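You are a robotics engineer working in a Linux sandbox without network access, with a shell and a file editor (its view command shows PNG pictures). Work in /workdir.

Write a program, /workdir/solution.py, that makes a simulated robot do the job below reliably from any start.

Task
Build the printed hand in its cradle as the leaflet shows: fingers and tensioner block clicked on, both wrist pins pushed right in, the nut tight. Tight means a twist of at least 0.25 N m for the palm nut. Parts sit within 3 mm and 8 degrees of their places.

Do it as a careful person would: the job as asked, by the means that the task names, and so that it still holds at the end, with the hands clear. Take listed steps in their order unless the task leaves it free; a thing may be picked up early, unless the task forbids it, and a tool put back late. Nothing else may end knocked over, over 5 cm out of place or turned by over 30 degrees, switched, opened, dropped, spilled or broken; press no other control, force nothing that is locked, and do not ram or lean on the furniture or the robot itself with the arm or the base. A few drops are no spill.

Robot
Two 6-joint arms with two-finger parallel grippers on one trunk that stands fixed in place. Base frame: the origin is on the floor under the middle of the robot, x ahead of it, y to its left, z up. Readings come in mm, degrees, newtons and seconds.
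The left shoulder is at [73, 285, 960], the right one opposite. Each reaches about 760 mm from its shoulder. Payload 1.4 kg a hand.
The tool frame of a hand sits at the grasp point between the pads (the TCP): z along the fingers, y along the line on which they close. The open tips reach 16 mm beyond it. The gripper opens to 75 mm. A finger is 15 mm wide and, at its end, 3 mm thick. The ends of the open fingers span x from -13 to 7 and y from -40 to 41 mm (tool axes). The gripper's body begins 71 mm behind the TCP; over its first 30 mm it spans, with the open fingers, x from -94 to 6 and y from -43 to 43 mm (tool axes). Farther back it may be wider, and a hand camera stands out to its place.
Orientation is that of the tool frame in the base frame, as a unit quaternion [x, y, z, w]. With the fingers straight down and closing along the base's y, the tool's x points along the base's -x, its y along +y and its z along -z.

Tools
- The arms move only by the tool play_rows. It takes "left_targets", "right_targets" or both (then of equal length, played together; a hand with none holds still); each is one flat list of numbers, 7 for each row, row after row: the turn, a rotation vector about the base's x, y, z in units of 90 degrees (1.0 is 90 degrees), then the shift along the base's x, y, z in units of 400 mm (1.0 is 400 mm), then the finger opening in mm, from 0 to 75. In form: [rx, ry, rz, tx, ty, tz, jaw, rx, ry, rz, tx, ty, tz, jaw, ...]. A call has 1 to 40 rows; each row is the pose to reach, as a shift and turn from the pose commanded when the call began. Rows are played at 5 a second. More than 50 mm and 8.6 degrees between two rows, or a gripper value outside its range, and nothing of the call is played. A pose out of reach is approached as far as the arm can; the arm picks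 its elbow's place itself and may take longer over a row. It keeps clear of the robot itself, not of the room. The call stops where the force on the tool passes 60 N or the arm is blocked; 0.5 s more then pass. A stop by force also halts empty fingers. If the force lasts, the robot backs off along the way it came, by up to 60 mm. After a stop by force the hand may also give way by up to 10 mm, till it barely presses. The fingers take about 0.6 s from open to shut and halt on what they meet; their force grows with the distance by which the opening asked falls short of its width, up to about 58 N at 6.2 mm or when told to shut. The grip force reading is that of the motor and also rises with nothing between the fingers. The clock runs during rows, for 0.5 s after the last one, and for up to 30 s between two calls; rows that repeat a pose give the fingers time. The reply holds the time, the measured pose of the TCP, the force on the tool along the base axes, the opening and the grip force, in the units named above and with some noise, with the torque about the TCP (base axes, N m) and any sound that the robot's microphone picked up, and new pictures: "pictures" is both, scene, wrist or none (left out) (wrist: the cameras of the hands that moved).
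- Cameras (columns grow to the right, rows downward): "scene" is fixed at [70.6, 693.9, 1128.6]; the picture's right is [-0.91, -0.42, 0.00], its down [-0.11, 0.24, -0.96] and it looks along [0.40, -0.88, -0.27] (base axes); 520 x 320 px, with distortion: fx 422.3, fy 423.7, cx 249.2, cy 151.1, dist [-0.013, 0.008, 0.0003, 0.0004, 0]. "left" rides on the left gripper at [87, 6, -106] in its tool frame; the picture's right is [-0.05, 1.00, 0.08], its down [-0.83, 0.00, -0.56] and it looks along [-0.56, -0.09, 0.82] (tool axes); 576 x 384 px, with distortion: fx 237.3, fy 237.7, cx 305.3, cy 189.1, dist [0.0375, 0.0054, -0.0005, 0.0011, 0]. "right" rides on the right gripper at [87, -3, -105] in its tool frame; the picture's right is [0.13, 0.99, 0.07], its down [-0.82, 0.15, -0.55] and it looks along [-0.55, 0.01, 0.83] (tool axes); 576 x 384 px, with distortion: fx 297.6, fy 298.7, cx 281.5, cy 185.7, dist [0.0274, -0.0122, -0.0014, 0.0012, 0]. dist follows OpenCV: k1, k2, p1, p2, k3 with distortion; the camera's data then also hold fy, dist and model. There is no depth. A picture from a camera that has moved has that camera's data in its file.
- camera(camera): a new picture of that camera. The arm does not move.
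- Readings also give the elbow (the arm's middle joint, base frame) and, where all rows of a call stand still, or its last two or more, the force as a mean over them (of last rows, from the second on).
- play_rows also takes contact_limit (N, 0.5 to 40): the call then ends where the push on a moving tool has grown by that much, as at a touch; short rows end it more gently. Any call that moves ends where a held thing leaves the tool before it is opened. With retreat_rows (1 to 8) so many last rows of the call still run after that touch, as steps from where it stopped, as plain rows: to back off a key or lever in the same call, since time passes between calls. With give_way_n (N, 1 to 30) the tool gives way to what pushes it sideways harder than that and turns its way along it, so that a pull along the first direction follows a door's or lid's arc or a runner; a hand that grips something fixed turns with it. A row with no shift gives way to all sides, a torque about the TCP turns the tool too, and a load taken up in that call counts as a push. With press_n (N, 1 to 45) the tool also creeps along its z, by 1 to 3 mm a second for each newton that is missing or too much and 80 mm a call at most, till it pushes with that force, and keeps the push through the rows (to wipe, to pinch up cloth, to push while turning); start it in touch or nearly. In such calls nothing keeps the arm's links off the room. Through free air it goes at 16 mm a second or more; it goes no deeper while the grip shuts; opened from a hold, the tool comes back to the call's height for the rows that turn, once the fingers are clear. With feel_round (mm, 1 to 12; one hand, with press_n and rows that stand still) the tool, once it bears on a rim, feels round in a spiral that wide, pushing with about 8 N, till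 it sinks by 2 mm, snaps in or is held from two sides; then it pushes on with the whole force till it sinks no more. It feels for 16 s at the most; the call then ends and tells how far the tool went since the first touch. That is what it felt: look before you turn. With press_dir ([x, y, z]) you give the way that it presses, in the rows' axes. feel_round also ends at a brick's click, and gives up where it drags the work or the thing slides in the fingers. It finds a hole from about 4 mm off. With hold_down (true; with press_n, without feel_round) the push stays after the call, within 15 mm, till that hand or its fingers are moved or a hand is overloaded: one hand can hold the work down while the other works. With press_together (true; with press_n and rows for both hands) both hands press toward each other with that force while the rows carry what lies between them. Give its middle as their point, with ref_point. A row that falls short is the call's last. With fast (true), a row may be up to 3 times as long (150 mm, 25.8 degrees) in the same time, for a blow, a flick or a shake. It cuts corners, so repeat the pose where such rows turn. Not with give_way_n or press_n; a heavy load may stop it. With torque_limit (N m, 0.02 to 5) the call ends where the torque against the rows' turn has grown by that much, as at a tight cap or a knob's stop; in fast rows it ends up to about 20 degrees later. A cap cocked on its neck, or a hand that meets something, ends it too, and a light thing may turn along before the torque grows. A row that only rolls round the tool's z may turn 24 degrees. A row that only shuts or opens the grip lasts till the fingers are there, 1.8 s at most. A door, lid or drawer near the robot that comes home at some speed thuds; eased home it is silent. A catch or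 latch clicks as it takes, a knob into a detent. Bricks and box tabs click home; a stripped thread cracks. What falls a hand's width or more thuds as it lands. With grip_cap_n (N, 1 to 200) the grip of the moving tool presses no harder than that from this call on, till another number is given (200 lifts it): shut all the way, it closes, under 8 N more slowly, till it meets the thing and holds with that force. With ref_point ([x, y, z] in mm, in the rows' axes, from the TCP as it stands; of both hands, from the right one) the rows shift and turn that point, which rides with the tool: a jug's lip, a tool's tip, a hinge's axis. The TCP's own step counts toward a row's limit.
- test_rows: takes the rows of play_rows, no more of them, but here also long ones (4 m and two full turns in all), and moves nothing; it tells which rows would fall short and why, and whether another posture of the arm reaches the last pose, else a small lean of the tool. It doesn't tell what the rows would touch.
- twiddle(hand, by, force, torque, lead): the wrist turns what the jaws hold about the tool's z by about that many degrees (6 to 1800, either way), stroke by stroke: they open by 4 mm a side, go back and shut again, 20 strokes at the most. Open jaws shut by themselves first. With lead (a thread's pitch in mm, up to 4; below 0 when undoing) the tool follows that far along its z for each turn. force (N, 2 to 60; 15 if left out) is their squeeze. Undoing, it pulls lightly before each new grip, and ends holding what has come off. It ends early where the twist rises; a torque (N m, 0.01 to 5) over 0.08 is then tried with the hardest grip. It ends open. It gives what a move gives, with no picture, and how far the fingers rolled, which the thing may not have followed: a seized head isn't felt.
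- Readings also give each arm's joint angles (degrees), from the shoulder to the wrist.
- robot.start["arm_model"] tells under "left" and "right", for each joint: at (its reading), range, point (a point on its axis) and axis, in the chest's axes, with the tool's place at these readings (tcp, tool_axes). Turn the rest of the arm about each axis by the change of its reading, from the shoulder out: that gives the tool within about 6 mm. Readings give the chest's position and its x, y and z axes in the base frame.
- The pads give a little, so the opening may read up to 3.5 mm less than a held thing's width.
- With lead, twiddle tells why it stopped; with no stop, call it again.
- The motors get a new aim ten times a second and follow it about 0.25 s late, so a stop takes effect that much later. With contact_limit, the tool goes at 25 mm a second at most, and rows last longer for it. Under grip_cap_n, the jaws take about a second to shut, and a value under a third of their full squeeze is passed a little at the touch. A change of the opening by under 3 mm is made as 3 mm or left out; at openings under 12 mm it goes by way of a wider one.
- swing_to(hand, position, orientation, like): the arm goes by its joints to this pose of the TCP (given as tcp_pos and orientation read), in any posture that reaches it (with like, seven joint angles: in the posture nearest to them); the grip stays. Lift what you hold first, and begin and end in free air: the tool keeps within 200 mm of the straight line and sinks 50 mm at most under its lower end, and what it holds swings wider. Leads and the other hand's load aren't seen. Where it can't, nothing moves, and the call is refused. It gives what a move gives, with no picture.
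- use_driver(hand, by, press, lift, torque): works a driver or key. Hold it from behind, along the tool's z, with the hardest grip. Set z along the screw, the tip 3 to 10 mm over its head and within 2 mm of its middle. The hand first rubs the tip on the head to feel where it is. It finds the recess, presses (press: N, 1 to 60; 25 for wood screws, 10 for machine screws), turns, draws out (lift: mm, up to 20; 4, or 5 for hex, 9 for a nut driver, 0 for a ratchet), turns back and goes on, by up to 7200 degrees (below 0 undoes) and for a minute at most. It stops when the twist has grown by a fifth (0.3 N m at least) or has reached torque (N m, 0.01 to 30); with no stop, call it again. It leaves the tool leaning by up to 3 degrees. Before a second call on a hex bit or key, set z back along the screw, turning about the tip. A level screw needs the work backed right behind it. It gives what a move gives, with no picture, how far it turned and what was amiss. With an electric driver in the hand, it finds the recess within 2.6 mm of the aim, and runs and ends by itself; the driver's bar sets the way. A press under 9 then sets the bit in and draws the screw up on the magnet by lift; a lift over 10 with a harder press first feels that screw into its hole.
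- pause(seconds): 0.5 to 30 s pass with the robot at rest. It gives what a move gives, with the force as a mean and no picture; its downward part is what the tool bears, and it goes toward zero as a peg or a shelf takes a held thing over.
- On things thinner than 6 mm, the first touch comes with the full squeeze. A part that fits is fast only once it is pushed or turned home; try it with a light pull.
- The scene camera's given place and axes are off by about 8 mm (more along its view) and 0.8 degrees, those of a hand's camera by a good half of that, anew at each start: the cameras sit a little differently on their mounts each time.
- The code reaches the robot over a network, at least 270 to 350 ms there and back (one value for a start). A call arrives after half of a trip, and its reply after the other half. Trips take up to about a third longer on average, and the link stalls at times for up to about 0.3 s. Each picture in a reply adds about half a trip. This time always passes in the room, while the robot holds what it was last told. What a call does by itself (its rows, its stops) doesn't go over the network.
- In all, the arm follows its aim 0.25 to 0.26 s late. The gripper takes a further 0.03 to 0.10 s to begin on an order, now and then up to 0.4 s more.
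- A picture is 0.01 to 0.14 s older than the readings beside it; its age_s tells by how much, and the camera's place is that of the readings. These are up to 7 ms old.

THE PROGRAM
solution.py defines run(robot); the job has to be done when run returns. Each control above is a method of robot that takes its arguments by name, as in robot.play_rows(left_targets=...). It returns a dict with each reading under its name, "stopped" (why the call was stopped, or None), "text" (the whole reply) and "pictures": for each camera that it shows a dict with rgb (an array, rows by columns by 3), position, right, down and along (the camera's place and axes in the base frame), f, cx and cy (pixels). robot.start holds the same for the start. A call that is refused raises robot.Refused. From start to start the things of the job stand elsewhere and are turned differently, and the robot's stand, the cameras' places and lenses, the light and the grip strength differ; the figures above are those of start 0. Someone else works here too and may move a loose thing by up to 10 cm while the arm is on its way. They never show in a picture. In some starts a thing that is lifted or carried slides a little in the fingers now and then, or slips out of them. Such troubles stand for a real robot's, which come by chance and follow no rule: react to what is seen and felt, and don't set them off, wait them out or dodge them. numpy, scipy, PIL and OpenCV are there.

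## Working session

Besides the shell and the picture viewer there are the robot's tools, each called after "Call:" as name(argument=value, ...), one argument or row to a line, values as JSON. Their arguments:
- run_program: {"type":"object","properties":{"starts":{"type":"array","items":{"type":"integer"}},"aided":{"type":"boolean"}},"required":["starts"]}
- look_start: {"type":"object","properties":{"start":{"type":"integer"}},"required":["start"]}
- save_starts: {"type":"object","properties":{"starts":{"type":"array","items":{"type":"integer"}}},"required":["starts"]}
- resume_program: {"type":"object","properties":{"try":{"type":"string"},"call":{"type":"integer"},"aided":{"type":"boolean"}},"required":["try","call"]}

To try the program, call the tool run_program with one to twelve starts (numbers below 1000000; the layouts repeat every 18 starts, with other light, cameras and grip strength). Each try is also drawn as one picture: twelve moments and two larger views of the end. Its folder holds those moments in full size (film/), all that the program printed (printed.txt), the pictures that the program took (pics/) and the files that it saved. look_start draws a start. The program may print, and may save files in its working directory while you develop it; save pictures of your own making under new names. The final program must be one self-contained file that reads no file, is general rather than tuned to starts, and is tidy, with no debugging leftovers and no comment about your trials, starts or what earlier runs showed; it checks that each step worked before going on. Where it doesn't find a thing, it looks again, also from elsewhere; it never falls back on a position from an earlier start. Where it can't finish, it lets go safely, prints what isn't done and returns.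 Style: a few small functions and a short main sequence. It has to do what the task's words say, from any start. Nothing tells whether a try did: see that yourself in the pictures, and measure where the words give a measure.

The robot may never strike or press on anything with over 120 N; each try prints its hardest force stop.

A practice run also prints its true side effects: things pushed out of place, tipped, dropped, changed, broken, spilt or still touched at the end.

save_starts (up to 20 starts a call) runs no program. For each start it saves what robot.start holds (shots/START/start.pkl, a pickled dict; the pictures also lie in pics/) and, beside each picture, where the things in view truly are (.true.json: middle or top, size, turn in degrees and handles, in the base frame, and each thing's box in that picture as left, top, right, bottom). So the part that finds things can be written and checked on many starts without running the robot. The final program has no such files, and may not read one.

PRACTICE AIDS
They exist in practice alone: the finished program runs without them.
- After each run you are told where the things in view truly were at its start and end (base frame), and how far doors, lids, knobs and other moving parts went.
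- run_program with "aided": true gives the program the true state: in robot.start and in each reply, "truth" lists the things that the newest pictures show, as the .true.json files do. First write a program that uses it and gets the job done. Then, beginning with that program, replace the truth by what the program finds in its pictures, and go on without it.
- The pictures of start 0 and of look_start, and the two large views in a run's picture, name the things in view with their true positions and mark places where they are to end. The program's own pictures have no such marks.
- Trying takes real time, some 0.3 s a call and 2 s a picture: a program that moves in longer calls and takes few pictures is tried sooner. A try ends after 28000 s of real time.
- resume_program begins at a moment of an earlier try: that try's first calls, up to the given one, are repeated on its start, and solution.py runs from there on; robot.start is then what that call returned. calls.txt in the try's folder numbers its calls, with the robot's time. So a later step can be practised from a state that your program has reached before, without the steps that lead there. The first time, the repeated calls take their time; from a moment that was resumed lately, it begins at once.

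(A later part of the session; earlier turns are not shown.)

```bash
cd /workdir && cat src/40_arm.py src/60_plan.py
```

```text
# ---------------------------------------------------------------- arms

SET_OFF, UPPER_ARM, FOREARM, WRIST, TOOL = 20.0, 264.0, 252.2, 74.0, np.array([44, 0, 166.3])
LIMITS = np.array([[-140, -85, 13, -86.5, -85, -116], [140, 115, 158, 86.5, 85, 116]])
STIFFNESS = np.array([80, 80, 80, 10, 10, 10]) * np.pi / 180  # N m a degree
FRICTION = np.array([0.28, 0.85, 0.45, 0.35, 0.35, 0.35])  # how far a moving joint trails its aim
TAKE_UP = np.array([0.3, 0.12, 0.15, 0.2, 0.3, 0.3])  # the turn over which its friction changes sides
PAD, FINGERTIP = np.array([[-2, 0, 8], [5.7, 0, 14.2]])
OUT_OF_REACH = 'a pose was out of reach'


def forward(q):
    """The tool's pose, seen from the arm's foot, at joint angles q."""
    lean = np.cumsum(q[1:4])
    wrist = np.array([UPPER_ARM, FOREARM, WRIST]) @ np.exp(1j * np.radians(lean))
    return (at(yaw=q[0]) @ pose((0, lean[2], 0), (SET_OFF + wrist.imag, 0, wrist.real))
            @ pose((q[4], 0, 0)) @ at(yaw=q[5]) @ at(*TOOL))


def inverse(T):
    """Joint angles for one or many tool poses. Out of reach, the elbow is past its limit."""
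    x, y, z = np.moveaxis(T[..., :3, 3] - T[..., :3, :3] @ TOOL, -1, 0)
    bearing = np.arctan2(y, x)
    axes = (T[..., 0, :3] + 1j * T[..., 1, :3]) * np.exp(-1j * bearing)[..., None]
    lean = np.arctan2(axes[..., 2].real, T[..., 2, 2])
    reach = z + 1j * (np.hypot(x, y) - SET_OFF) - WRIST * np.exp(1j * lean)
    elbow = np.arccos(np.clip((abs(reach) ** 2 - UPPER_ARM ** 2 - FOREARM ** 2) / (2 * UPPER_ARM * FOREARM), -1, 0.975))
    shoulder = np.angle(reach / (UPPER_ARM + FOREARM * np.exp(1j * elbow)))
    return np.degrees(np.stack([bearing, shoulder, elbow, (lean - shoulder - elbow + np.pi) % (2 * np.pi) - np.pi,
                                -np.arcsin(axes[..., 2].imag), np.arctan2(axes[..., 0].imag, axes[..., 1].imag)], -1))


def lead(q, force, point, torque=0):
    """How far past q the joints have to aim for a force at a point and a torque about z, all in the tool's frame."""
    steps = np.array([twist(inv(forward(q) @ at(*point)) @ forward(q + step) @ at(*point)) for step in np.degrees(np.eye(6) / 1000)])
    return (steps[:, 3:] @ force + 1000 * np.radians(steps[:, 2]) * torque) / STIFFNESS


def strain(q):
    """A cost that grows as the joints near their limits, and is endless beyond them."""
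    room = np.minimum(q - LIMITS[0], LIMITS[1] - q) / (1, 1, 2.5, 1, 1, 1)
    return np.where(room.min(-1) < 2, np.inf, 12 * (ramp(room, 14, 2) ** 2).sum(-1))


def sag(q):
    """How far the joints give under the arm's own weight."""
    upper, fore, hand = np.moveaxis(np.sin(np.radians(np.cumsum(q[..., 1:4], axis=-1))), -1, 0)
    return np.multiply.outer(0.3 * upper + 0.17 * fore, np.eye(6)[1]) + np.multiply.outer(0.45 * hand, np.eye(6)[3])


def camera_pose(data):
    T = at(*data['position'])
    T[:3, :3] = Rotation.from_matrix(np.transpose([data['right'], data['down'], data['along']])).as_matrix()
    return T


class Trouble(Exception):
    """A step did not work."""


class Arm:
    """One arm. Its poses are true ones: the readings, corrected by what the camera has seen."""

    def __init__(self, robot, side, estimate, sounds):
        self.robot, self.side, self.estimate, self.sounds = robot, side, estimate, sounds
        self.foot = Frame(estimate, None, at(60, 300 if side == 'left' else -300, 960), (0.3, 0.5, 0.1, 12, 12, 4))
        self.offsets = estimate.unknowns(0.8, 0.8, 0.8, 3, 3, 3)
        self.q, self.drag, self.bias = np.zeros((3, 6))
        self.note(robot.start)
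        self.aim, self.jaw, self.view, self.astray = self.q, 75, None, False
        bracket = inv(self.foot.base @ forward(self.q)) @ camera_pose(robot.start['pictures'][side])
        self.bracket = Frame(estimate, None, bracket, (0.4, 0.4, 0.4, 8, 8, 15))
        home = np.array([0, 20, 75, 85, 0, 0])
        estimate.learn(self.unknowns(), lambda: np.r_[(self.real(home) - self.foot.base @ forward(home))[:3, 3] / 3, 0, 0, 0])

    def note(self, reply):
        T = at(*reply[self.side + '_tcp_pos'])
        T[:3, :3] = Rotation.from_quat(reply[self.side + '_orientation']).as_matrix()
        q = inverse(inv(self.foot.base) @ T)
        self.q, self.drag, self.opening = q, self.drags([q])[0], reply[self.side + '_opening']
        self.force, self.torque = np.array([reply[self.side + '_ft_force'], reply[self.side + '_wrist_torque']])
        self.posture = list(map(float, reply[self.side + '_joint angles']))
        self.sounds.update(sound for sound in ('snap', 'pop') if sound in reply.get('heard', ''))
        return reply

    def drags(self, path):
        """How far friction holds each joint back along a path from here."""
        drags = [self.drag]
        for turn in np.diff([self.q, *path], axis=0):
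            drags.append(drags[-1] + (np.sign(turn) * FRICTION - drags[-1]) * (1 - np.exp(-abs(turn) / TAKE_UP)))
        return np.array(drags[1:])

    def unknowns(self):
        return np.r_[self.foot.own, self.offsets]

    def real(self, q):
        return self.foot.pose() @ forward(q + self.estimate.x[self.offsets] + sag(q))

    def find_camera(self, data):
        """Learns from the fingers in a picture how the camera sits on its bracket."""
        picture, jaws = Picture(data), Shape(jaw_solids(self.side, self.opening))
        seen = inv(self.bracket.base)
        poses = shifted(seen, around(12, 1), around(12, 1), around(26, 2))
        index = jaws.edges(self.bracket.base[:3, 3], 400)
        seen = poses[picture.agreement(jaws, poses, index, 2).argmax()]
        for _ in range(2):
            seen, _ = picture.fit(jaws, seen, jaws.edges(inv(seen)[:3, 3]), (0.4, 0.4, 0.4, 5, 5, 5))
        self.estimate.learn(self.bracket.own, lambda: twist(self.bracket.pose() @ seen) / 0.2)
        self.estimate.solve()

    def photograph(self):
        self.view = View(self, self.robot.camera(camera=self.side)['pictures'][self.side], self.opening)
        return self.view

    def correction(self):
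        return self.view.tool.local() if self.view else np.eye(4)

    def tool(self):
        return self.real(self.q) @ self.correction()

    def joints(self, T):
        q = inverse(inv(self.foot.pose()) @ T @ inv(self.correction()))
        return q - sag(q) - self.estimate.x[self.offsets]

    def strain(self, T):
        """The cost of a pose, which has to be within reach both as it is read and as it truly is."""
        q = self.joints(T)
        q[..., 2] = np.minimum(q[..., 2], inverse(inv(self.foot.base) @ T)[..., 2])
        return strain(q)

    def play(self, aims, **options):
        """Sends the arm through the given joint angles. Returns why it did not get to the last, if so."""
        start, poses = forward(self.aim), []
        for a, b in itertools.pairwise([self.aim, *aims]):
            step = twist(inv(forward(a)) @ forward(b))
            poses += map(forward, np.linspace(a, b, int(max(norm(step[:3]) / 8.3, norm(step[3:]) / 45)) + 2)[1:])
        rows = [[*twist(T @ inv(start))[:3] / 90, *(T - start)[:3, 3] / 400, self.jaw] for T in poses]
        reply = self.note(self.robot.play_rows(**{self.side + '_targets': np.ravel(rows).tolist()}, **options))
        mishap = reply['stopped'] or any(key.startswith(self.side + ' hand') for key in reply) and OUT_OF_REACH
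        self.aim = aims[-1]
        if mishap:
            self.steady()
        return mishap

    def steady(self):
        """Makes the pose that the arm has got to the commanded one, which a call that ends early leaves open."""
        T, self.aim, self.astray = self.foot.base @ forward(self.q), self.q, True
        with contextlib.suppress(self.robot.Refused):
            self.note(self.robot.swing_to(hand=self.side, position=T[:3, 3].tolist(), like=self.posture,
                                          orientation=Rotation.from_matrix(T[:3, :3]).as_quat().tolist()))
            self.astray = False

    def follow(self, waypoints, pace=32):
        """Moves through free air by way of the given joint angles. Tells whether all were within reach."""
        path = []
        for a, b in itertools.pairwise([self.q, *np.clip(waypoints, *LIMITS)]):
            steps = [twist(inv(A) @ B) for A, B in itertools.pairwise(map(forward, np.linspace(a, b, 6)))]
            count = 5 * max(max(norm(step[:3]) / 7, norm(step[3:]) / pace) for step in steps)
            path += list(np.linspace(a, b, int(count) + 2)[1:])
        for batch in np.array_split(path + self.drags(path) + self.bias, len(path) // 20 + 1):
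            mishap = self.play(batch)
            if mishap is OUT_OF_REACH:
                return False
            if mishap:
                raise Trouble(mishap)
        surprise = self.aim - self.q - self.drag - self.bias
        self.bias = np.clip(self.bias + np.where(abs(surprise) > 1, 1, 0.6) * surprise, -2, 2)
        return True

    def glide(self, T):
        start = self.tool()
        step = twist(inv(start) @ T)
        shares = np.linspace(0, 1, int(norm(step[3:]) / 12) + 2)[1:]
        return self.follow([self.joints(start @ untwist(step * share)) for share in shares])

    def rise(self, height):
        self.glide(at(z=height) @ self.tool())
        if self.astray:
            self.steady()

    def settle(self, T, within):
        """Moves to a pose till the tool is within the given distance, or distances along x, y and z."""
        for leeway in (1, 1, 1, 1, 1, 1, 1.3, 1.6, 2, 3):
            if norm((self.tool() - T)[:3, 3] / within) < leeway and near(self.tool(), T, 7, leeway) or not self.glide(T):
                break
        if not near(self.tool(), T, 7, 3):
            raise Trouble('the hand was held up')

    def pushing(self, q, force, point):
        """The lead for a force, which is made to lean outwards where the aim would otherwise turn too far from the hand."""
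        q, outward = q + self.estimate.x[self.offsets], at(yaw=q[0])[:3, 0] * norm(force)
        for slant in np.linspace(0, 0.36, 13):
            ahead = lead(q, (force + slant * outward) @ forward(q)[:3, :3], point)
            turn = norm(twist(inv(forward(q)) @ forward(q + ahead))[:3])
            if turn < 26:
                return ahead
        return ahead * min(1, 29 / turn)

    def press(self, T, force=0, points=(PAD,), rows=4, way=Z):
        """Moves to a pose where the tool may touch something, and pushes against a way at points of the tool in turn."""
        q = self.joints(T)
        first, *others = q + self.drags([q])[0] + self.bias + [self.pushing(q, -force * way, point) for point in points]
        rows = max(rows, min(int(abs(first - self.aim).max() / 1.5), 16))
        return self.play([*np.linspace(self.aim, first, rows + 1)[1:], *others])

    def creep(self, T, offset):
        """Moves in a straight line from an offset towards a pose, till it is there or bears lightly on something."""
        way = unit(offset)
        for share in np.linspace(1, 0, int(norm(offset) / 4) + 2)[1:]:
            goal = at(*share * offset) @ T
            self.press(goal, rows=1)
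            error = (self.tool() - goal)[:3, 3]
            if error @ way > 4:
                break
            self.bias -= 0.6 * (self.joints(at(*error * (1 - way * Z)) @ goal) - self.joints(goal))
        self.press(goal, 4 if error @ way > 4 else 4 * way[2], way=way)

    def snap_in(self, forces, points):
        """Presses down harder and harder, with the load wandering along the given points, till something snaps."""
        T = self.tool()
        for force in forces:
            if 'snap' in self.sounds or self.press(T, force, moved(inv(T), points)) or norm(self.force) > 55:
                break
        self.press(T)

    def turn(self, poses, torque):
        """Moves through the given poses with a light push along the fingers and a torque about them."""
        path = self.joints(poses)
        return self.play(path + self.drags(path) + self.bias + [lead(q, 5 * Z, (0, 0, 0), torque) for q in path])

    def aloft(self, T):
        """A pose over T from which the arm can swing round, clear of the table's things and of the trunk."""
        spot = (T - self.foot.base)[:2, 3]
        spot = self.foot.base[:2, 3] + unit(spot) * np.clip(norm(spot), 280, 430)
        return at(*spot - T[:2, 3], max(0, 900 - T[2, 3])) @ T

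    def travel(self, T):
        start = self.tool()
        waypoints = [T] if near(start, T, 70, 25) else [self.aloft(start), self.aloft(T), T]
        self.follow(self.joints(np.array(waypoints)))

    def park(self):
        rest = self.real(np.array([70 if self.side == 'left' else -70, 16, 80, 82, 0, 0]))
        if not near(self.tool(), rest, 30, 10):
            self.travel(rest)

    def grip(self, jaw, force=200):
        self.jaw = min(jaw, 75)
        self.play([self.aim] * 3, grip_cap_n=force)


# ---------------------------------------------------------------- the parts, in the leaflet's order

SIDES_AND_BACK = 90 * X, -90 * X, 180 * X
ON_PALM = [(46, y, 20.7) for y in range(-40, 41, 10)]  # where a fingertip can hold the hand down
ON_LINKS = [moved(knuckle, (x, 0, 18.1)) for knuckle, *_ in FINGERS.values() for x in (-16, 13, 24)]


class Part(Thing):
    """A loose part. It goes to its place on a base from an offset, the entry, where it may first touch.

    Each grip is a point, a closing direction and a width; those as wide as the first serve to mount the part.
    For a part that clicks on, clicks is the force with which it may be pressed down while it is held.
    """

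    def __init__(self, name, colour, solids, base, place, entry, grips, falls=(), turns=(0,), lean=12, clicks=0):
        super().__init__(name, colour, solids)
        self.base, self.places, self.entry = base, [place @ at(yaw=turn) for turn in turns], entry
        self.grips, self.lean, self.clicks = grips, lean, clicks
        self.touched, self.mounted, self.done, self.mishaps = False, False, False, []
        self.rests += [self.touching(pose(fall)) for fall in falls]


def finger_part(name, colour, solids, base, place, end):
    grips = [((20, 0, 9.5), Y, 16.4), ((17, 0, 9), Z, 18), ((end / 2 - 3.6, 0, 9), X, end + 7.3)]  # the first clears the fork
    return Part(f'{colour} {name}', colour, solids, base, place, 13 * Z, grips, SIDES_AND_BACK, clicks=52)


def wrist_pin(name, cuff, side):
    solids = [(prism(circle(0, 0, 9.6, 6), -11.1, 0, 0), 'own'), (prism(circle(0, 0, 2.9), 0, 16.2, 0), 'steel')]
    return Part(name, 'black', solids, cuff, at(54.4, 41.5 * side, 14.4, -90 * side), 16 * side * Y,
                [((-12.5, 0, 0), Y, 19.2), ((3, 0, 0), X, 28.2), ((-2, 0, 0), Y, 18)], [-90 * Y], lean=-24)


def kit(cradle):
    palm = Part('palm', 'blue', palm_solids(), cradle, at(), 8.5 * Z,
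                [((3.5, 0, 14), unit(Y + skew * X), 14.8) for skew in (0, 0.5, -0.5)] + [((-22, 0, 12), Y, 64.6)])
    links = [finger_part('link', colour, link_solids(length), palm, knuckle, length + 7.3)
             for colour, (knuckle, length, _, _) in FINGERS.items()]
    links[0].clicks = links[1].clicks = 12  # more would tip the palm, or pry the first link off
    tips = [finger_part('tip', link.colour, tip_solids(length), link, at(joint), length)
            for link, (_, joint, length, _) in zip(links, FINGERS.values())]
    bar = Part('tendon bar', 'pink', [slab(6.9, 24.4, 14.2), dot(0, 0, 3.6, 14.2)], palm, at(27.7, 0, 4.1), 23 * Z,
               [((0, 0, 10), Y, 48.8), ((0, 0, 8), X, 13.8), ((0, 0, 7), Z, 14.6)], (90 * Y, -90 * Y), (0, 180))
    cover = Part('cover', 'white', cover_solids(), palm, at(0, 0, 20.7), 16.6 * Z, [((14.9, 0, 7.5), X, 53), ((-6, 0, 7.5), Y, 69)])
    nut = Part('nut', 'brass', [(prism(circle(0, 0, 12.4, 24), 0, 11.4), 'own'), dot(0, 0, 3.2, 11.4)], palm,
               at(2.2, 0, 37.3), 1 * Z, [((0, 0, 8.5), Y, 24.8)], turns=range(0, 360, 20), lean=0)
    cuff = Part('cuff', 'blue', cuff_solids(), palm, at(-78.2), 24 * Z,
                [((0, 0, 51), Y, 14.6), ((0, 0, 51), X, 25.4), ((54, 37, 15), Y, 6), ((54, -37, 15), Y, 6)])
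    pins = [wrist_pin('first wrist pin', cuff, -1), wrist_pin('second wrist pin', cuff, 1)]
    block = Part('tensioner block', 'white', block_solids(), cuff, at(z=43.1), 9.7 * Z,
                 [((0, 0, 10), Y, 27.6), ((0, 0, 9), X, 39.6), ((0, 0, 8.5), Z, 17.4)], SIDES_AND_BACK, (0, 180), clicks=4)
    return [palm, *links, *tips, bar, cover, nut, cuff, *pins, block]


# ---------------------------------------------------------------- planning

TRUNK = Shape([(box(-100, 166, -440, 440, 789, 864), 'own')]
              + [(prism(circle(60, y, 70), 864, 1040), 'own') for y in (300, -300)], 100)
Grasp = collections.namedtuple('Grasp', 'cost arm hold width opening slack mounts')


@functools.cache
def gripper_points(side, opening):
    bulk = [box(-94, 0, -45, 45, -90, -69), prism(circle(-44, 0, 36, 8), -200, -90), box(0, 99, -20, 20, -131, -112)]
    shape = Shape(jaw_solids(side, opening) + [(corners, 'bulk') for corners in bulk], 4)
    return np.vstack([shape.points, shape.corners])


def clearance(world, arm, T, opening, part, part_pose):
    """The room that the open gripper has at pose T, with the part lying at part_pose."""
    points = gripper_points(arm.side, round(min(opening, 75)))
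    as_read = moved(arm.foot.base @ forward(arm.joints(T)), points)
    allowance, points = 0.05 * norm((points - PAD) * (1, 0.3, 1), axis=1), moved(T, points)
    room = np.minimum(points[:, 2] - world.level + 6 - allowance, world.distances(points, part, part_pose))
    return min((room - allowance).min(), TRUNK.depths(np.vstack([points, as_read])).min() / 3)


def grasps(world, arms, part, T, slacks=((0, 0, 0),)):
    """All ways to hold a part that lies at pose T. With slack, the closing jaws turn the part into line."""
    down = -T[2, :3]
    for (number, (point, axis, width)), sign in itertools.product(enumerate(part.grips), (1, -1)):
        if abs(axis @ down) > 0.5:
            continue
        allowed = [slack for slack in slacks if np.radians(abs(slack[0])) * width < np.ptp(part.shape.corners @ down) / 2]
        square = at(*np.multiply(point, world.scale))
        square[:3, 0], square[:3, 1] = unit(np.cross(sign * axis, down)), sign * axis
        square[:3, 2] = np.cross(square[:3, 0], square[:3, 1])
        for lean in range(-54, 61, 6):
            hold = square @ pose((0, -lean, 0)) @ at(*-PAD * (part.lean != 0, 1, 1))
            deepest = ((moved(hold, [(5.7, 0, 14.2), (-6.4, 0, 14.2)]) - square[:3, 3]) @ down).max()
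            hold = at(*(6 * world.scale - deepest) * down) @ hold
            mounts = width == part.grips[0][2] and down[2] < -0.9 and abs(lean - part.lean) <= (18 if part.lean else 0)
            for arm, slack, place in itertools.product(arms, allowed, part.places[:len(part.places) // 2 or 1]):
                cost = 4 * (number > 0) + ((lean - part.lean) / 10) ** 2 + norm(slack)
                across = (width * world.scale + 14 * abs(np.sin(np.radians(slack[2])))) / np.cos(np.radians(slack[2]))
                yield Grasp(cost, arm, inv(part.places[0]) @ place @ hold, width * world.scale, across, slack,
                            mounts and not any(slack))


def tool_pose(grasp, T):
    rise = np.sin(np.radians(abs(grasp.slack[0]))) * grasp.opening / 2
    return at(z=rise) @ T @ grasp.hold @ pose(grasp.slack, PAD) @ at(*-PAD)


def feasible(world, part, T, options, gap, most=10, least_room=0):
    """The cheapest grasps that reach the part at pose T and have room with the jaws a gap wider than the part."""
    opened = [grasp._replace(opening=grasp.opening + gap) for grasp in options]
    rated = [grasp._replace(cost=grasp.cost + grasp.arm.strain(tool) + 15 * sum(near(tool, other, 60, 15) for other in part.mishaps) ** 2)
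             for grasp in opened for tool in [tool_pose(grasp, T)]]
    chosen = []
    for grasp in sorted(rated, key=cost_of):
        if grasp.cost < np.inf and sum(other.arm is grasp.arm for other in chosen) < most:
            room = clearance(world, grasp.arm, tool_pose(grasp, T), grasp.opening, part, T)
            if room > least_room:
                chosen.append(grasp._replace(cost=grasp.cost + max(3 - room, 0) ** 2))
    return sorted(chosen, key=cost_of)


def cost_of(option):
    return option[0]


def cheapest(options):
    if not options:
        raise Trouble('it cannot be reached')
    return options[0]


def mountings(world, arms, part):
    """The grasps with which a part can be put in its place."""
    found = []
    for place in part.places[:2]:
        T = part.base.pose() @ world.rescaled(place)
        found += feasible(world, part, T, [grasp for grasp in grasps(world, arms, part, T) if grasp.mounts], 4)
    if not found:
        raise Trouble('its place cannot be reached')
    return sorted(found, key=cost_of)


def pickups(world, arms, part, most=10):
    slacks = [(0, 0, 0)] + [(roll, 0, yaw) for roll in (-24, -12, 0, 12, 24) for yaw in (-40, -20, 0, 20, 40) if roll or yaw]
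    for allowed, gap, least_room in ((slacks[:1], 12, 0), (slacks, 9, 0), (slacks, 7, -2.5)):
        found = feasible(world, part, part.pose(), grasps(world, arms, part, part.pose(), allowed), gap, most, least_room)
        if found:
            break
    return found


def straddling(a, b, lean):
    """The tool's pose with a fingertip on each of two points."""
    T = at(*(a + b) / 2)
    T[:3, 0], T[:3, 1] = unit(np.cross(Z, b - a)), unit(b - a)
    T[:3, 2] = np.cross(T[:3, 0], T[:3, 1])
    return T @ pose((0, -lean, 0)) @ at(-5.7 if lean > 0 else 6.4, 0, -14.2)


def effort(arm, T, force=0):
    """What it costs an arm to be at pose T and press down there."""
    q = arm.joints(T)
    ahead = lead(q, -force * T[2, :3], FINGERTIP) if strain(q) < np.inf else 0 * q
    return arm.strain(T) + min(strain(q + ahead), 30) + norm(ahead) / 3 + 16 * (1 + T[2, 2])


def plan_bridge(world, arms, part, seat, palm):
    """How to press a part on with the fingertips: the arm, its pose and opening, and the points that take the load in turn.

    On a finger's part, one fingertip presses while the other keeps the palm from tipping.
    """
    spot = seat @ world.rescaled(at(part.shape.middle[0], 0, 18))
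    if part.colour in FINGERS:
        anchors = moved(inv(spot) @ palm.pose(), np.multiply(ON_PALM + ON_LINKS * (part.base is not palm), world.scale))
        spans = [(abs(b[1]) / 5 - 550 / b[0], 0 * b, b) for b in anchors if b[0] < -30 and norm(b) < 77]
        shares = np.linspace(0.6, -0.5, 12)
    else:
        spans, shares = [(0, 6 * axis, -6 * axis) for axis in (X, Y)], [0.5]
    options = [(cost + effort(arm, T, 50), arm, T, norm(b - a) - 2.7, moved(spot, a + np.outer(shares, b - a)))
               for (cost, a, b), arm, way, lean in itertools.product(spans, arms, (1, -1), range(-21, 46, 6))
               for T in [straddling(*moved(spot, (a, b)[::way]), lean)]]
    return min(options, key=cost_of)[1:]


def plan_overview(arms, palm):
    """An arm and a pose with its camera over the hand's middle line, from where both wrist pins show against the plate."""
    poses = [palm.pose() @ at(-24, 0, 68, yaw) @ pose((0, 180 - lean, 0), (lean + ahead, 0, 0))
             for yaw, lean, ahead in itertools.product((0, 180), range(-12, 31, 6), (10, 30))]
    return min(itertools.product(arms, poses), key=lambda option: effort(*option))


def plan_tap(world, arms, part, T, spot):
    """How to stand before a spot on a part at pose T so that an opening fingertip meets it along the spot's x."""
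    options = [Grasp(((lean - 6) / 10) ** 2, arm, spot @ at(-20, yaw=yaw) @ pose((0, 180 - lean, 0)) @ at(*-FINGERTIP * Z),
                     0, 0, (0, 0, 0), False) for arm, yaw, lean in itertools.product(arms, (90, -90), range(-18, 37, 6))]
    return cheapest(feasible(world, part, T, options, 26, least_room=-np.inf))


def plan_stroke(arm, centre):
    """The longest run of poses that turn the tool clockwise about a point, each as upright as the arm's reach allows."""
    tilts = [pose(lean * unit(np.cross((centre - arm.foot.base)[:3, 3], Z)), centre[:3, 3]) for lean in np.arange(0, 4, 0.25)]
    poses = np.array([[tilt @ at(yaw=yaw) @ pose(180 * X) @ at(2.5, 0, -10) for tilt in tilts] for yaw in range(0, 360, 7)])
    poses = poses[np.arange(len(poses)), (arm.strain(poses) < np.inf).argmax(1)]
    poses = poses[np.argsort(arm.joints(poses)[:, 5])]
    return max(np.split(poses, np.flatnonzero(arm.strain(poses) == np.inf)), key=len)[1:]


def cells(points):
    """Columns and rows in a map of the table."""
    return np.int32((points[:, :2] + (0, 1100)) / 2)


def free_poses(world, part, cradle, rest):
    """Poses on the table, lying on the given face, that leave a part room; and that room."""
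    lying = world.rescaled(at(*-moved(rest, part.shape.middle)[:2]) @ rest)
    poses = np.vstack([shifted(at(450, 0, world.level, yaw) @ lying, around(260, 20), around(900, 20))
                       for yaw in range(0, 360, 15)])
    free = np.zeros((1100, 450), np.uint8)
    cv2.fillConvexPoly(free, cells(moved(cradle.pose(), [(220, 520, 0), (-98, 520, 0), (-160, 0, 0), (-98, -520, 0), (220, -520, 0)])), 1)
    free[:, :95] = 0
    for thing in world.things:
        if thing.frame and thing is not part:
            cv2.fillConvexPoly(free, cv2.convexHull(cells(moved(thing.pose(), thing.shape.corners * world.scale))), 0)
    rim = part.shape.corners[ConvexHull(moved(rest, part.shape.corners)[:, :2]).vertices]
    probes = np.vstack([rim, part.shape.skin[:int(part.shape.radius)]])
    distances, room = 2 * cv2.distanceTransform(free, cv2.DIST_L2, 5), np.inf
    for probe in np.insert(probes * world.scale, 3, 1, axis=1):
        column, row = cells(poses @ probe).T
        room = np.minimum(room, distances[row, column])
    return poses[room > 8], room[room > 8]


def plan_rest(world, arm, part, cradle):
    """A pose on the table where an arm can lay down the part that it holds."""
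    poses, room = free_poses(world, part, cradle, nearest_rest(part.rests, part.pose()))
    return poses[(arm.strain(poses @ inv(part.frame.local())) - np.minimum(room, 60) + 99 * (poses[:, 0, 3] < 300)).argmin()]


def has_room(world, part, grasp, T):
    return clearance(world, grasp.arm, T @ grasp.hold, grasp.width + 12, part, T) > 0


def tipping(world, part, options, before, after):
    """A part that is turned from one face to another is let go a little early, and tips over by itself.

    Returns its pose at that moment, seen from where it comes to lie, and the grasps that can get it there.
    """
    early = world.rescaled(inv(after) @ part.touching(pose(twist(before @ inv(after))[:3] / 4) @ after))
    afield = at(1500, 0, world.level) @ [world.rescaled(before), world.rescaled(after) @ early]
    return early, [grasp for grasp in options for upward in [(afield[1] @ grasp.hold)[2]]
                   if upward[2] < -0.45 and abs(upward[1]) < 0.3 and all(has_room(world, part, grasp, T) for T in afield)]


def plan_relay(world, arms, part, cradle, mounting):
    """A grasp and a pose on the table that bring a part nearer to where one of the mounting grasps can take it."""
    now = nearest_rest(part.rests, part.pose())
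    first = pickups(world, arms, part, 10 if now is part.rests[0] else 60)
    for rest in sorted(part.rests, key=lambda rest: (-round(rest[2, 2]), rest is not now)):
        early, usable = tipping(world, part, first, now, rest)
        onward = [grasp for better in part.rests if round(better[2, 2] - rest[2, 2]) == 1
                  for grasp in tipping(world, part, grasps(world, arms, part, rest), rest, better)[1]] or mounting
        if not usable:
            continue
        poses, room = free_poses(world, part, cradle, rest)
        leaving = np.array([grasp.cost + 10 * (1 + (rest @ early @ grasp.hold)[2, 2]) + grasp.arm.strain(poses @ early @ grasp.hold)
                            for grasp in usable])
        taking = np.array([grasp.cost + grasp.arm.strain(poses @ grasp.hold) for grasp in onward])
        costs = (leaving.min(0) + taking.min(0) + 10 * ramp(room, 40, 8)
                 + norm(poses[:, :2, 3] - part.pose()[:2, 3], axis=1) / 200 + 4 * ramp(poses[:, 0, 3], 340, 240))
        for i in np.argsort(costs)[:min(300, np.isfinite(costs).sum())]:
            grasp, T = usable[leaving[:, i].argmin()], poses[i] @ early
            if has_room(world, part, grasp, T) and has_room(world, part, onward[taking[:, i].argmin()], poses[i]):
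                return grasp, T
    return None


def plan(world, arms, part, cradle):
    """How to take a part next: a grasp, and where to set it down first if it can't go straight to its place."""
    options = mountings(world, arms, part)
    for margin in (8, np.inf):
        onward = [grasp for grasp in options if grasp.cost < options[0].cost + margin]
        alike = [grasp._replace(hold=inv(place) @ part.places[0] @ grasp.hold) for grasp in onward for place in part.places]
        direct = feasible(world, part, part.pose(), alike, 8) if part.pose()[2, 2] > 0.9 else []
        relayed = None if direct and direct[0].cost < options[0].cost + 55 else plan_relay(world, arms, part, cradle, onward)
        if relayed or direct:
            return relayed or (direct[0], None)
    raise Trouble('it cannot be reached')
```

```bash
cd /workdir && cat src/50_world.py && cat dev/build.sh && cat /tmp/only.py
```

```text
# ---------------------------------------------------------------- what has been seen

HUES = {'purple': (265, 35), 'red': (357, 16), 'orange': (21, 14), 'yellow': (47, 16), 'green': (125, 55),
        'blue': (222, 25), 'pink': (335, 20), 'brass': (43, 18)}
# How far a pose may be off: turns about x, y and z, then shifts.
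ON_TABLE, ON_CRADLE = (0.5, 0.5, 30, 50, 50, 0.3), (6, 6, 30, 50, 50, 1.5)
IN_PLACE, LIFTED = (0.4, 0.4, 1.5, 1.5, 1, 0.4), (3, 3, 1.5, 1.5, 1, 6)
GRIPPED, SLIPPED = (2, 3, 2, 1, 0.7, 1), (3, 15, 3, 6, 1, 6)
FIRM, LOOSE = (4, 4, 5, 5, 5, 5), (6, 6, 10, 20, 20, 20)


class Estimate:
    """Robust least squares over everything seen so far."""

    def __init__(self):
        self.x, self.spread, self.facts = np.zeros(0), np.zeros(0), []

    def unknowns(self, *spread):
        self.x, self.spread = np.r_[self.x, np.zeros(len(spread))], np.r_[self.spread, spread]
        return np.arange(len(self.x))[-len(spread):]

    def learn(self, index, misfit):
        """Notes that misfit(), six numbers that depend on the given unknowns, should vanish."""
        now, slopes = misfit(), np.zeros((6, len(index)))
        for column, i in enumerate(index):
            self.x[i] += 0.01
            slopes[:, column] = (misfit() - now) / 0.01
            self.x[i] -= 0.01
        self.facts.append((slopes.ravel(), np.tile(index, 6), [len(index)] * 6, now - slopes @ self.x[index]))

    def solve(self):
        slopes, columns, counts, base = map(np.concatenate, zip(*self.facts))
        slopes = sparse.csr_matrix((slopes, columns, np.r_[0, np.cumsum(counts)]), (len(base), len(self.x)))
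        for tolerance in (1000, 100, 20, 20):
            misfit = ((base + slopes @ self.x).reshape(-1, 6) ** 2).sum(1)
            weighted = slopes.T @ sparse.diags(np.repeat(1 / (1 + misfit / tolerance), 6))
            self.x = spsolve((weighted @ slopes + sparse.diags(self.spread ** -2)).tocsc(), -weighted @ base)


class Frame:
    """A pose that hangs on another one, with six unknown corrections about a pivot."""

    def __init__(self, estimate, parent, base, spread, pivot=None):
        self.estimate, self.parent, self.base, self.own = estimate, parent, base, estimate.unknowns(*spread)
        self.pivot = base if pivot is None else at(*pivot)
        self.beyond = inv(self.pivot) @ base

    def unknowns(self):
        return np.r_[self.parent.unknowns(), self.own] if self.parent else self.own

    def local(self):
        return self.pivot @ untwist(self.estimate.x[self.own]) @ self.beyond

    def pose(self):
        return self.parent.pose() @ self.local() if self.parent else self.local()


class Posture:
    """Where an arm's tool truly is at given joint readings."""

    def __init__(self, arm, q):
        self.unknowns, self.pose = arm.unknowns, functools.partial(arm.real, q)


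class Hand:
    """An arm's tool as it stood for its latest picture: what a held thing hangs on."""

    def __init__(self, arm):
        self.arm = arm

    def unknowns(self):
        return self.arm.view.tool.unknowns()

    def pose(self):
        return self.arm.view.tool.pose()


class View(Picture):
    """A picture of a hand camera, with the gripper blanked out and its grey used to balance the colours."""

    def __init__(self, arm, data, opening):
        super().__init__(data)
        self.arm = arm
        q = inverse(inv(arm.foot.base) @ camera_pose(data) @ inv(arm.bracket.base))
        self.stretch = ramp(q[2], 45, 20) ** 2  # the readings are least true with the elbow nearly straight
        self.tool = Frame(arm.estimate, Posture(arm, q), np.eye(4), np.repeat([0.15 + self.stretch / 3, 0.6 + 6 * self.stretch], 3))
        gripper = np.zeros(self.free.shape, np.uint8)
        for corners, _ in jaw_solids(arm.side, opening) + [(box(-94, 2, -48, 48, -110, -70), 'own')]:
            cv2.fillConvexPoly(gripper, cv2.convexHull(np.int32(self.pixels(moved(inv(arm.bracket.pose()), corners)))), 1)
        self.free &= cv2.dilate(gripper, np.ones((7, 7))) == 0
        grey = np.median(unit(self.rgb[gripper > 0] + 2.0), axis=0)
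        hsv = cv2.cvtColor(cv2.GaussianBlur(np.float32(self.rgb / grey), (0, 0), 0.8), cv2.COLOR_RGB2HSV)
        self.hsv = np.float16(hsv / (1, 1, np.median(hsv[self.free, 2])))

    def camera(self):
        return self.tool.pose() @ self.arm.bracket.pose()

    def likeness(self, colour, pixels):
        """How much the given pixels look like a colour, from 0 to 1."""
        hue, saturation, value = np.moveaxis(np.float32(self.read(self.hsv, pixels)), -1, 0)
        if colour == 'black':
            return ramp(value, 1.0, 0.4) * ramp(saturation * value, 0.3, 0.1)
        if colour == 'white':
            return ramp(value, 0.5, 1.2) * ramp(saturation, 0.35, 0.08)
        if colour == 'grey':
            return ramp(saturation, 0.35, 0.15)
        middle, width = HUES[colour]
        return np.exp(-(((hue - middle + 180) % 360 - 180) / width) ** 2) * ramp(saturation, 0.1, 0.8 if 0 < middle < 60 else 0.6)


class Thing:
    def __init__(self, name, colour, solids, spacing=1.2):
        self.name, self.colour, self.shape, self.frame = name, colour, Shape(solids, spacing), None
        self.rests = [self.touching(at())]
        self.least_score = {'white': 0.38, 'black': 0.27, 'brass': 0.27}.get(colour, 0.19)

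    def touching(self, T):
        """A pose like T in which the thing just touches the ground."""
        return at(z=-moved(T, self.shape.corners)[:, 2].min()) @ T

    def unknowns(self):
        return self.frame.unknowns()

    def pose(self):
        return self.frame.pose()


def nearest_rest(rests, T):
    return max(rests, key=lambda rest: rest[2, :3] @ T[2, :3])


class Sighting:
    """A thing fitted into one view. Its pose is the camera's view of it, in the kit's units."""

    def __init__(self, view, thing, guess, index, spread=LOOSE):
        self.view, self.thing, shape = view, thing, thing.shape
        self.pose, self.firmness = view.fit(shape, guess, index, spread)
        self.edges = view.agreement(shape, [self.pose], index, 0.3)[0]
        pixels = view.pixels(moved(self.pose, shape.skin))
        shown = view.shows(pixels) & ~shape.hides(inv(self.pose)[:3, 3], shape.skin)
        matches = [view.likeness(colour, pixels[shown & (shape.skin_paints == paint)])
                   for paint, colour in (('own', thing.colour), ('black', 'black'))]
        self.colours = min([match.mean() for match in matches if len(match) > 4], default=0)
        self.score = self.edges * np.sqrt(self.colours)


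class World:
    def __init__(self, things):
        self.estimate, self.things = Estimate(), things
        self.table = Frame(self.estimate, None, at(400, 0, 742), (0.01, 0.01, 0.01, 0.01, 0.01, 12))
        self.size = self.estimate.unknowns(6)

    @property
    def scale(self):
        return 0.95 + self.estimate.x[self.size[0]] / 100

    @property
    def level(self):
        return self.table.pose()[2, 3]

    def rescaled(self, T, power=1):
        T = np.array(T)
        T[..., :3, 3] *= self.scale ** power
        return T

    def seen_from(self, view, T):
        return self.rescaled(inv(view.camera()) @ T, -1)

    def floor(self, spot):
        """The height of what a thing would lie on at a spot: the table or the cradle."""
        cradle, column = self.things[0], np.array([(*spot[:2], self.level + height) for height in range(20)])
        if not cradle.frame:
            return self.level
        inside = cradle.shape.depths(moved(inv(cradle.pose()), column) / self.scale).min(1) < 0.5
        return column[inside, 2].max(initial=self.level)

    def middle(self, thing):
        return moved(thing.pose(), thing.shape.middle * self.scale)

    def distances(self, points, part=None, part_pose=None):
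        """How far points are from the known things, up to 15 mm. A part may be taken to lie at another pose."""
        distances = np.full(len(points), 15.0)
        for thing in self.things:
            if thing.frame:
                inside = moved(inv(part_pose if thing is part else thing.pose()), points) / self.scale
                close = norm(inside - thing.shape.middle, axis=1) < thing.shape.radius + 15
                if close.any():
                    distances[close] = np.minimum(distances[close], thing.shape.depths(inside[close]).min(1))
        return distances

    def hidden(self, view, points, skip=None, margin=-0.3):
        """Which points lie behind a thing whose place is known."""
        hidden, eye = np.zeros(len(points), bool), view.camera()[:3, 3]
        rays = unit(points - eye)
        for thing in self.things:
            if thing.frame and thing is not skip:
                close = ~hidden & (norm(np.cross(rays, self.middle(thing) - eye), axis=1) < thing.shape.radius + 5)
                if close.any():
                    inward = inv(thing.pose())
                    hidden[close] = thing.shape.hides(moved(inward, eye) / self.scale,
                                                     moved(inward, points[close]) / self.scale, margin)
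        return hidden

    def open_edges(self, view, thing, seen):
        """The edge points of a thing that a view shows, and their share of those that face it."""
        index = thing.shape.edges(inv(seen)[:3, 3])
        points = moved(seen, thing.shape.points[index])
        shown = view.shows(view.pixels(points)) & (points[:, 2] > 20)
        shown[shown] = ~self.hidden(view, moved(view.camera(), points[shown] * self.scale), thing)
        return index[shown], shown.sum() / max(len(index), 1)

    def accept(self, sighting):
        view, frame = sighting.view, sighting.thing.frame
        ray = sighting.pose[:3, :3].T @ moved(sighting.pose, sighting.thing.shape.middle)
        doubt = inv(sighting.firmness + np.eye(6) * 1e-4) + np.diag([12 / sighting.thing.shape.radius] * 3 + [0.25] * 3) ** 2
        doubt[3:, 3:] += np.outer(ray, ray) * (0.6 / sighting.thing.shape.radius) ** 2
        weight = np.linalg.cholesky(inv(doubt)).T
        index = np.unique(np.r_[view.tool.unknowns(), view.arm.bracket.own, frame.unknowns(), self.size])
        self.estimate.learn(index, lambda: weight @ twist(inv(sighting.pose) @ self.seen_from(view, frame.pose())))

    def put(self, thing, T, parent, spread, pivot=None):
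        """Hangs a thing on a parent at about pose T. The spread is meant along the parent's axes."""
        local = inv(parent.pose()) @ T
        thing.frame = Frame(self.estimate, parent, local, spread, local[:3, 3] if pivot is None else pivot)

    def track(self, view, thing, doubt=3, least=0.35, spread=LOOSE):
        """The thing as a view shows it within doubt of where it is expected; None if too little of it is in sight."""
        seen = self.seen_from(view, thing.pose())
        middle = moved(seen, thing.shape.middle)
        if middle[2] < 0.45 * norm(middle) - thing.shape.radius or norm(middle) > 400 + 3 * thing.shape.radius:
            return None
        index, share = self.open_edges(view, thing, seen)
        if share >= least:
            steps = around(doubt, max(norm(middle) / 220, doubt / 20))
            poses = shifted(seen, steps, steps)
            seen = poses[view.agreement(thing.shape, poses, index[::len(index) // 200 + 1], 1.2).argmax()]
            index, share = self.open_edges(view, thing, seen)
        return Sighting(view, thing, seen, index, spread) if share >= least else None

    def spots(self, views, thing, centre, reach):
        """Places on the table where the views show a patch of a thing's colour, the clearest first."""
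        x, y = np.meshgrid(around(reach[0], 3), around(reach[1], 3))
        points = moved(centre, np.dstack([x, y, 0 * x]))
        points[..., 2] = self.level + 0.6 * np.ptp(thing.shape.corners[:, 2])
        window = np.ones((int(thing.shape.radius / 3) * 2 + 3,) * 2)
        total, weights = np.zeros(x.shape), np.full(x.shape, 0.1)
        for view in views:
            seen = moved(inv(view.camera()), points)
            pixels, distance = view.pixels(seen), norm(seen, axis=2)
            shown = view.shows(pixels) & (seen[..., 2] > 20) & (distance < 500 + 2 * thing.shape.radius)
            like = np.ones(x.shape, np.float32)
            like[shown] = view.likeness(thing.colour, pixels[shown])
            weight = shown * (300 / distance) ** 2
            total += weight * cv2.morphologyEx(like, cv2.MORPH_TOPHAT, window)
            weights += weight
        like = np.subtract(*[cv2.GaussianBlur(total / weights, (0, 0), thing.shape.radius / k) for k in (10, 3)])
        peaks = (like == cv2.dilate(like, window)) & (like > 0.03)
        return points[peaks][np.argsort(-like[peaks])]

    def witnesses(self, views, thing, spot):
        """The views that show a spot and what lies around it, the nearest first."""
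        ring = spot + prism(np.vstack([circle(0, 0, k * thing.shape.radius, 6) for k in (0.3, 0.7)]), 0, 0)
        shares = [(view.shows(view.pixels(moved(inv(view.camera()), ring))) & ~self.hidden(view, ring, thing, 1)).mean()
                  for view in views]
        ranked = [(norm(view.camera()[:3, 3] - spot) / share ** 2, view) for view, share in zip(views, shares) if share > 0.7]
        return [view for distance, view in sorted(ranked, key=lambda pair: pair[0]) if distance < 550 + 3 * thing.shape.radius]

    def examine(self, view, thing, spot, rests):
        """The best sighting of a thing that lies near a spot."""
        shape, floor, sightings = thing.shape, self.floor(spot), []
        steps = around(4 + shape.radius / 4, max(norm(spot - view.camera()[:3, 3]) / 160, shape.radius / 20))
        for rest in rests:
            lying, scores, guesses = self.rescaled(at(*-moved(rest, shape.middle)[:2]) @ rest), [], []
            for yaw in range(0, 360, 10):
                poses = self.seen_from(view, shifted(at(*spot[:2], floor, yaw) @ lying, steps, steps))
                agreement = view.agreement(shape, poses, shape.edges(inv(poses[len(poses) // 2])[:3, 3], 200), 1.2)
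                scores.append(agreement.max())
                guesses.append(poses[agreement.argmax()])
            peaks = scores * (scores >= np.maximum(np.roll(scores, 1), np.roll(scores, -1)))
            sightings += [Sighting(view, thing, guesses[i], shape.edges(inv(guesses[i])[:3, 3], 600))
                          for i in np.argsort(-peaks)[:3]]
        best = max(sightings, key=lambda sighting: sighting.score)
        return min((sighting for sighting in sightings if sighting is best or sighting.score > 0.7 * best.score),
                   key=lambda sighting: view.unexplained(shape, sighting.pose, moved(best.pose, shape.middle)))

    def apart(self, view, thing):
        """How clear of other black the table is round a black thing, which a corner of anything dark resembles."""
        ring = prism(circle(*self.middle(thing)[:2], 1.8 * thing.shape.radius), self.level, self.level)
        pixels = view.pixels(moved(inv(view.camera()), ring))
        dark = view.likeness('black', pixels) * view.shows(pixels) * ~self.hidden(view, ring)
        return 1 - dark.mean() * (thing.colour == 'black')

    def find(self, thing, views, centre, reach):
        """Looks for a thing within reach (x, y) of a pose on the table. Tells whether it was found."""
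        best, tried, rests = (thing.least_score, None, []), 0, thing.rests if thing.touched else thing.rests[:1]
        for spot in self.spots(views, thing, centre, reach)[:80]:
            witnesses = self.witnesses(views, thing, spot)[:4] if tried < 8 else []
            tried += bool(witnesses)
            for view in witnesses[:2]:
                self.put(thing, self.grounded(self.examine(view, thing, spot, rests), rests), self.table, ON_TABLE)
                sightings = list(filter(None, (self.track(view, thing, 4, 0.6, FIRM) for view in witnesses)))
                score = sum(sighting.score * self.apart(sighting.view, thing) for sighting in sightings) / (len(sightings) + 0.2)
                best = max(best, (score, thing.frame, sightings), key=lambda trial: trial[0])
        thing.score, thing.frame, sightings = best
        for sighting in sightings:
            self.accept(sighting)
        self.estimate.solve()
        return bool(sightings)

    def lying(self, thing, T, rests):
        """The pose in which a thing comes to lie when it is let go at pose T."""
        rest, middle = self.rescaled(nearest_rest(rests, T)), thing.shape.middle * self.scale
        spot = moved(T, middle)
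        return at(*spot[:2], self.floor(spot), yaw_of(T @ inv(rest))) @ at(*-moved(rest, middle)[:2]) @ rest

    def grounded(self, sighting, rests):
        """The lying pose that looks most like a sighting."""
        camera, thing = sighting.view.camera(), sighting.thing
        T, middle = camera @ self.rescaled(sighting.pose), thing.shape.middle * self.scale
        ray, drop = moved(T, middle) - camera[:3, 3], moved(self.lying(thing, T, rests) - T, middle)[2]
        return self.lying(thing, at(*ray * drop / ray[2]) @ T, rests)

    def calibrate(self, views, things):
        """Learns the arms' errors, the table's height and the kit's size from parts that several views show."""
        sightings, known = [], len(self.estimate.facts)
        for thing in things:
            found = [self.examine(view, thing, spot, thing.rests[:1]) for view in views
                     for spot in self.spots([view], thing, at(450, -100), (330, 800))[:2] if self.witnesses([view], thing, spot)]
            best = max(found, key=lambda sighting: sighting.score, default=None)
            if best and best.score > 0.25:
                self.put(thing, self.grounded(best, thing.rests[:1]), self.table, ON_TABLE)
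                sightings += [sighting for sighting in found if sighting.score > 0.6 * best.score
                              and near(self.grounded(sighting, thing.rests[:1]), thing.pose(), 80, 20)]
        for _ in range(3):
            del self.estimate.facts[known:]
            for sighting in sightings:
                self.accept(sighting)
            self.estimate.solve()

    def find_fixture(self, thing, views, centre, reach, exact=True):
        """Finds a large thing by its outline, within reach (x, y, turn) of a pose on the table."""
        for step, blur in ((8, 4), (2, 1.2)):
            poses = np.vstack([shifted(centre @ at(yaw=yaw), around(reach[0], step), around(reach[1], step))
                               for yaw in around(reach[2], step / 2)])
            scores = 0
            for view in views:
                seen = self.seen_from(view, poses @ self.rescaled(thing.rests[0]))
                index = thing.shape.edges(inv(seen[len(seen) // 2])[:3, 3], 150)
                scores += view.agreement(thing.shape, seen, index, blur)
            centre, reach = poses[scores.argmax()], (12, 12, 6)
        self.put(thing, centre @ self.rescaled(thing.rests[0]), self.table, (0.1, 0.1, 10, 30, 30, 1))
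        sightings = [sighting for view in views if (sighting := self.track(view, thing, 3, 0.25)) and sighting.edges > 0.2]
        for sighting in sightings if exact else []:
            self.accept(sighting)
        self.estimate.solve()
        return len(sightings) > 1


#!/bin/bash
cd /workdir; cat src/[0-9]*.py > solution.py
for f in "$@"; do if [ $f = dev ]; then cat dev/harness.py >> solution.py; else cat $f >> solution.py; fi; done
python3 -m py_compile solution.py
ONLY=('palm','cuff','wrist','block')
```

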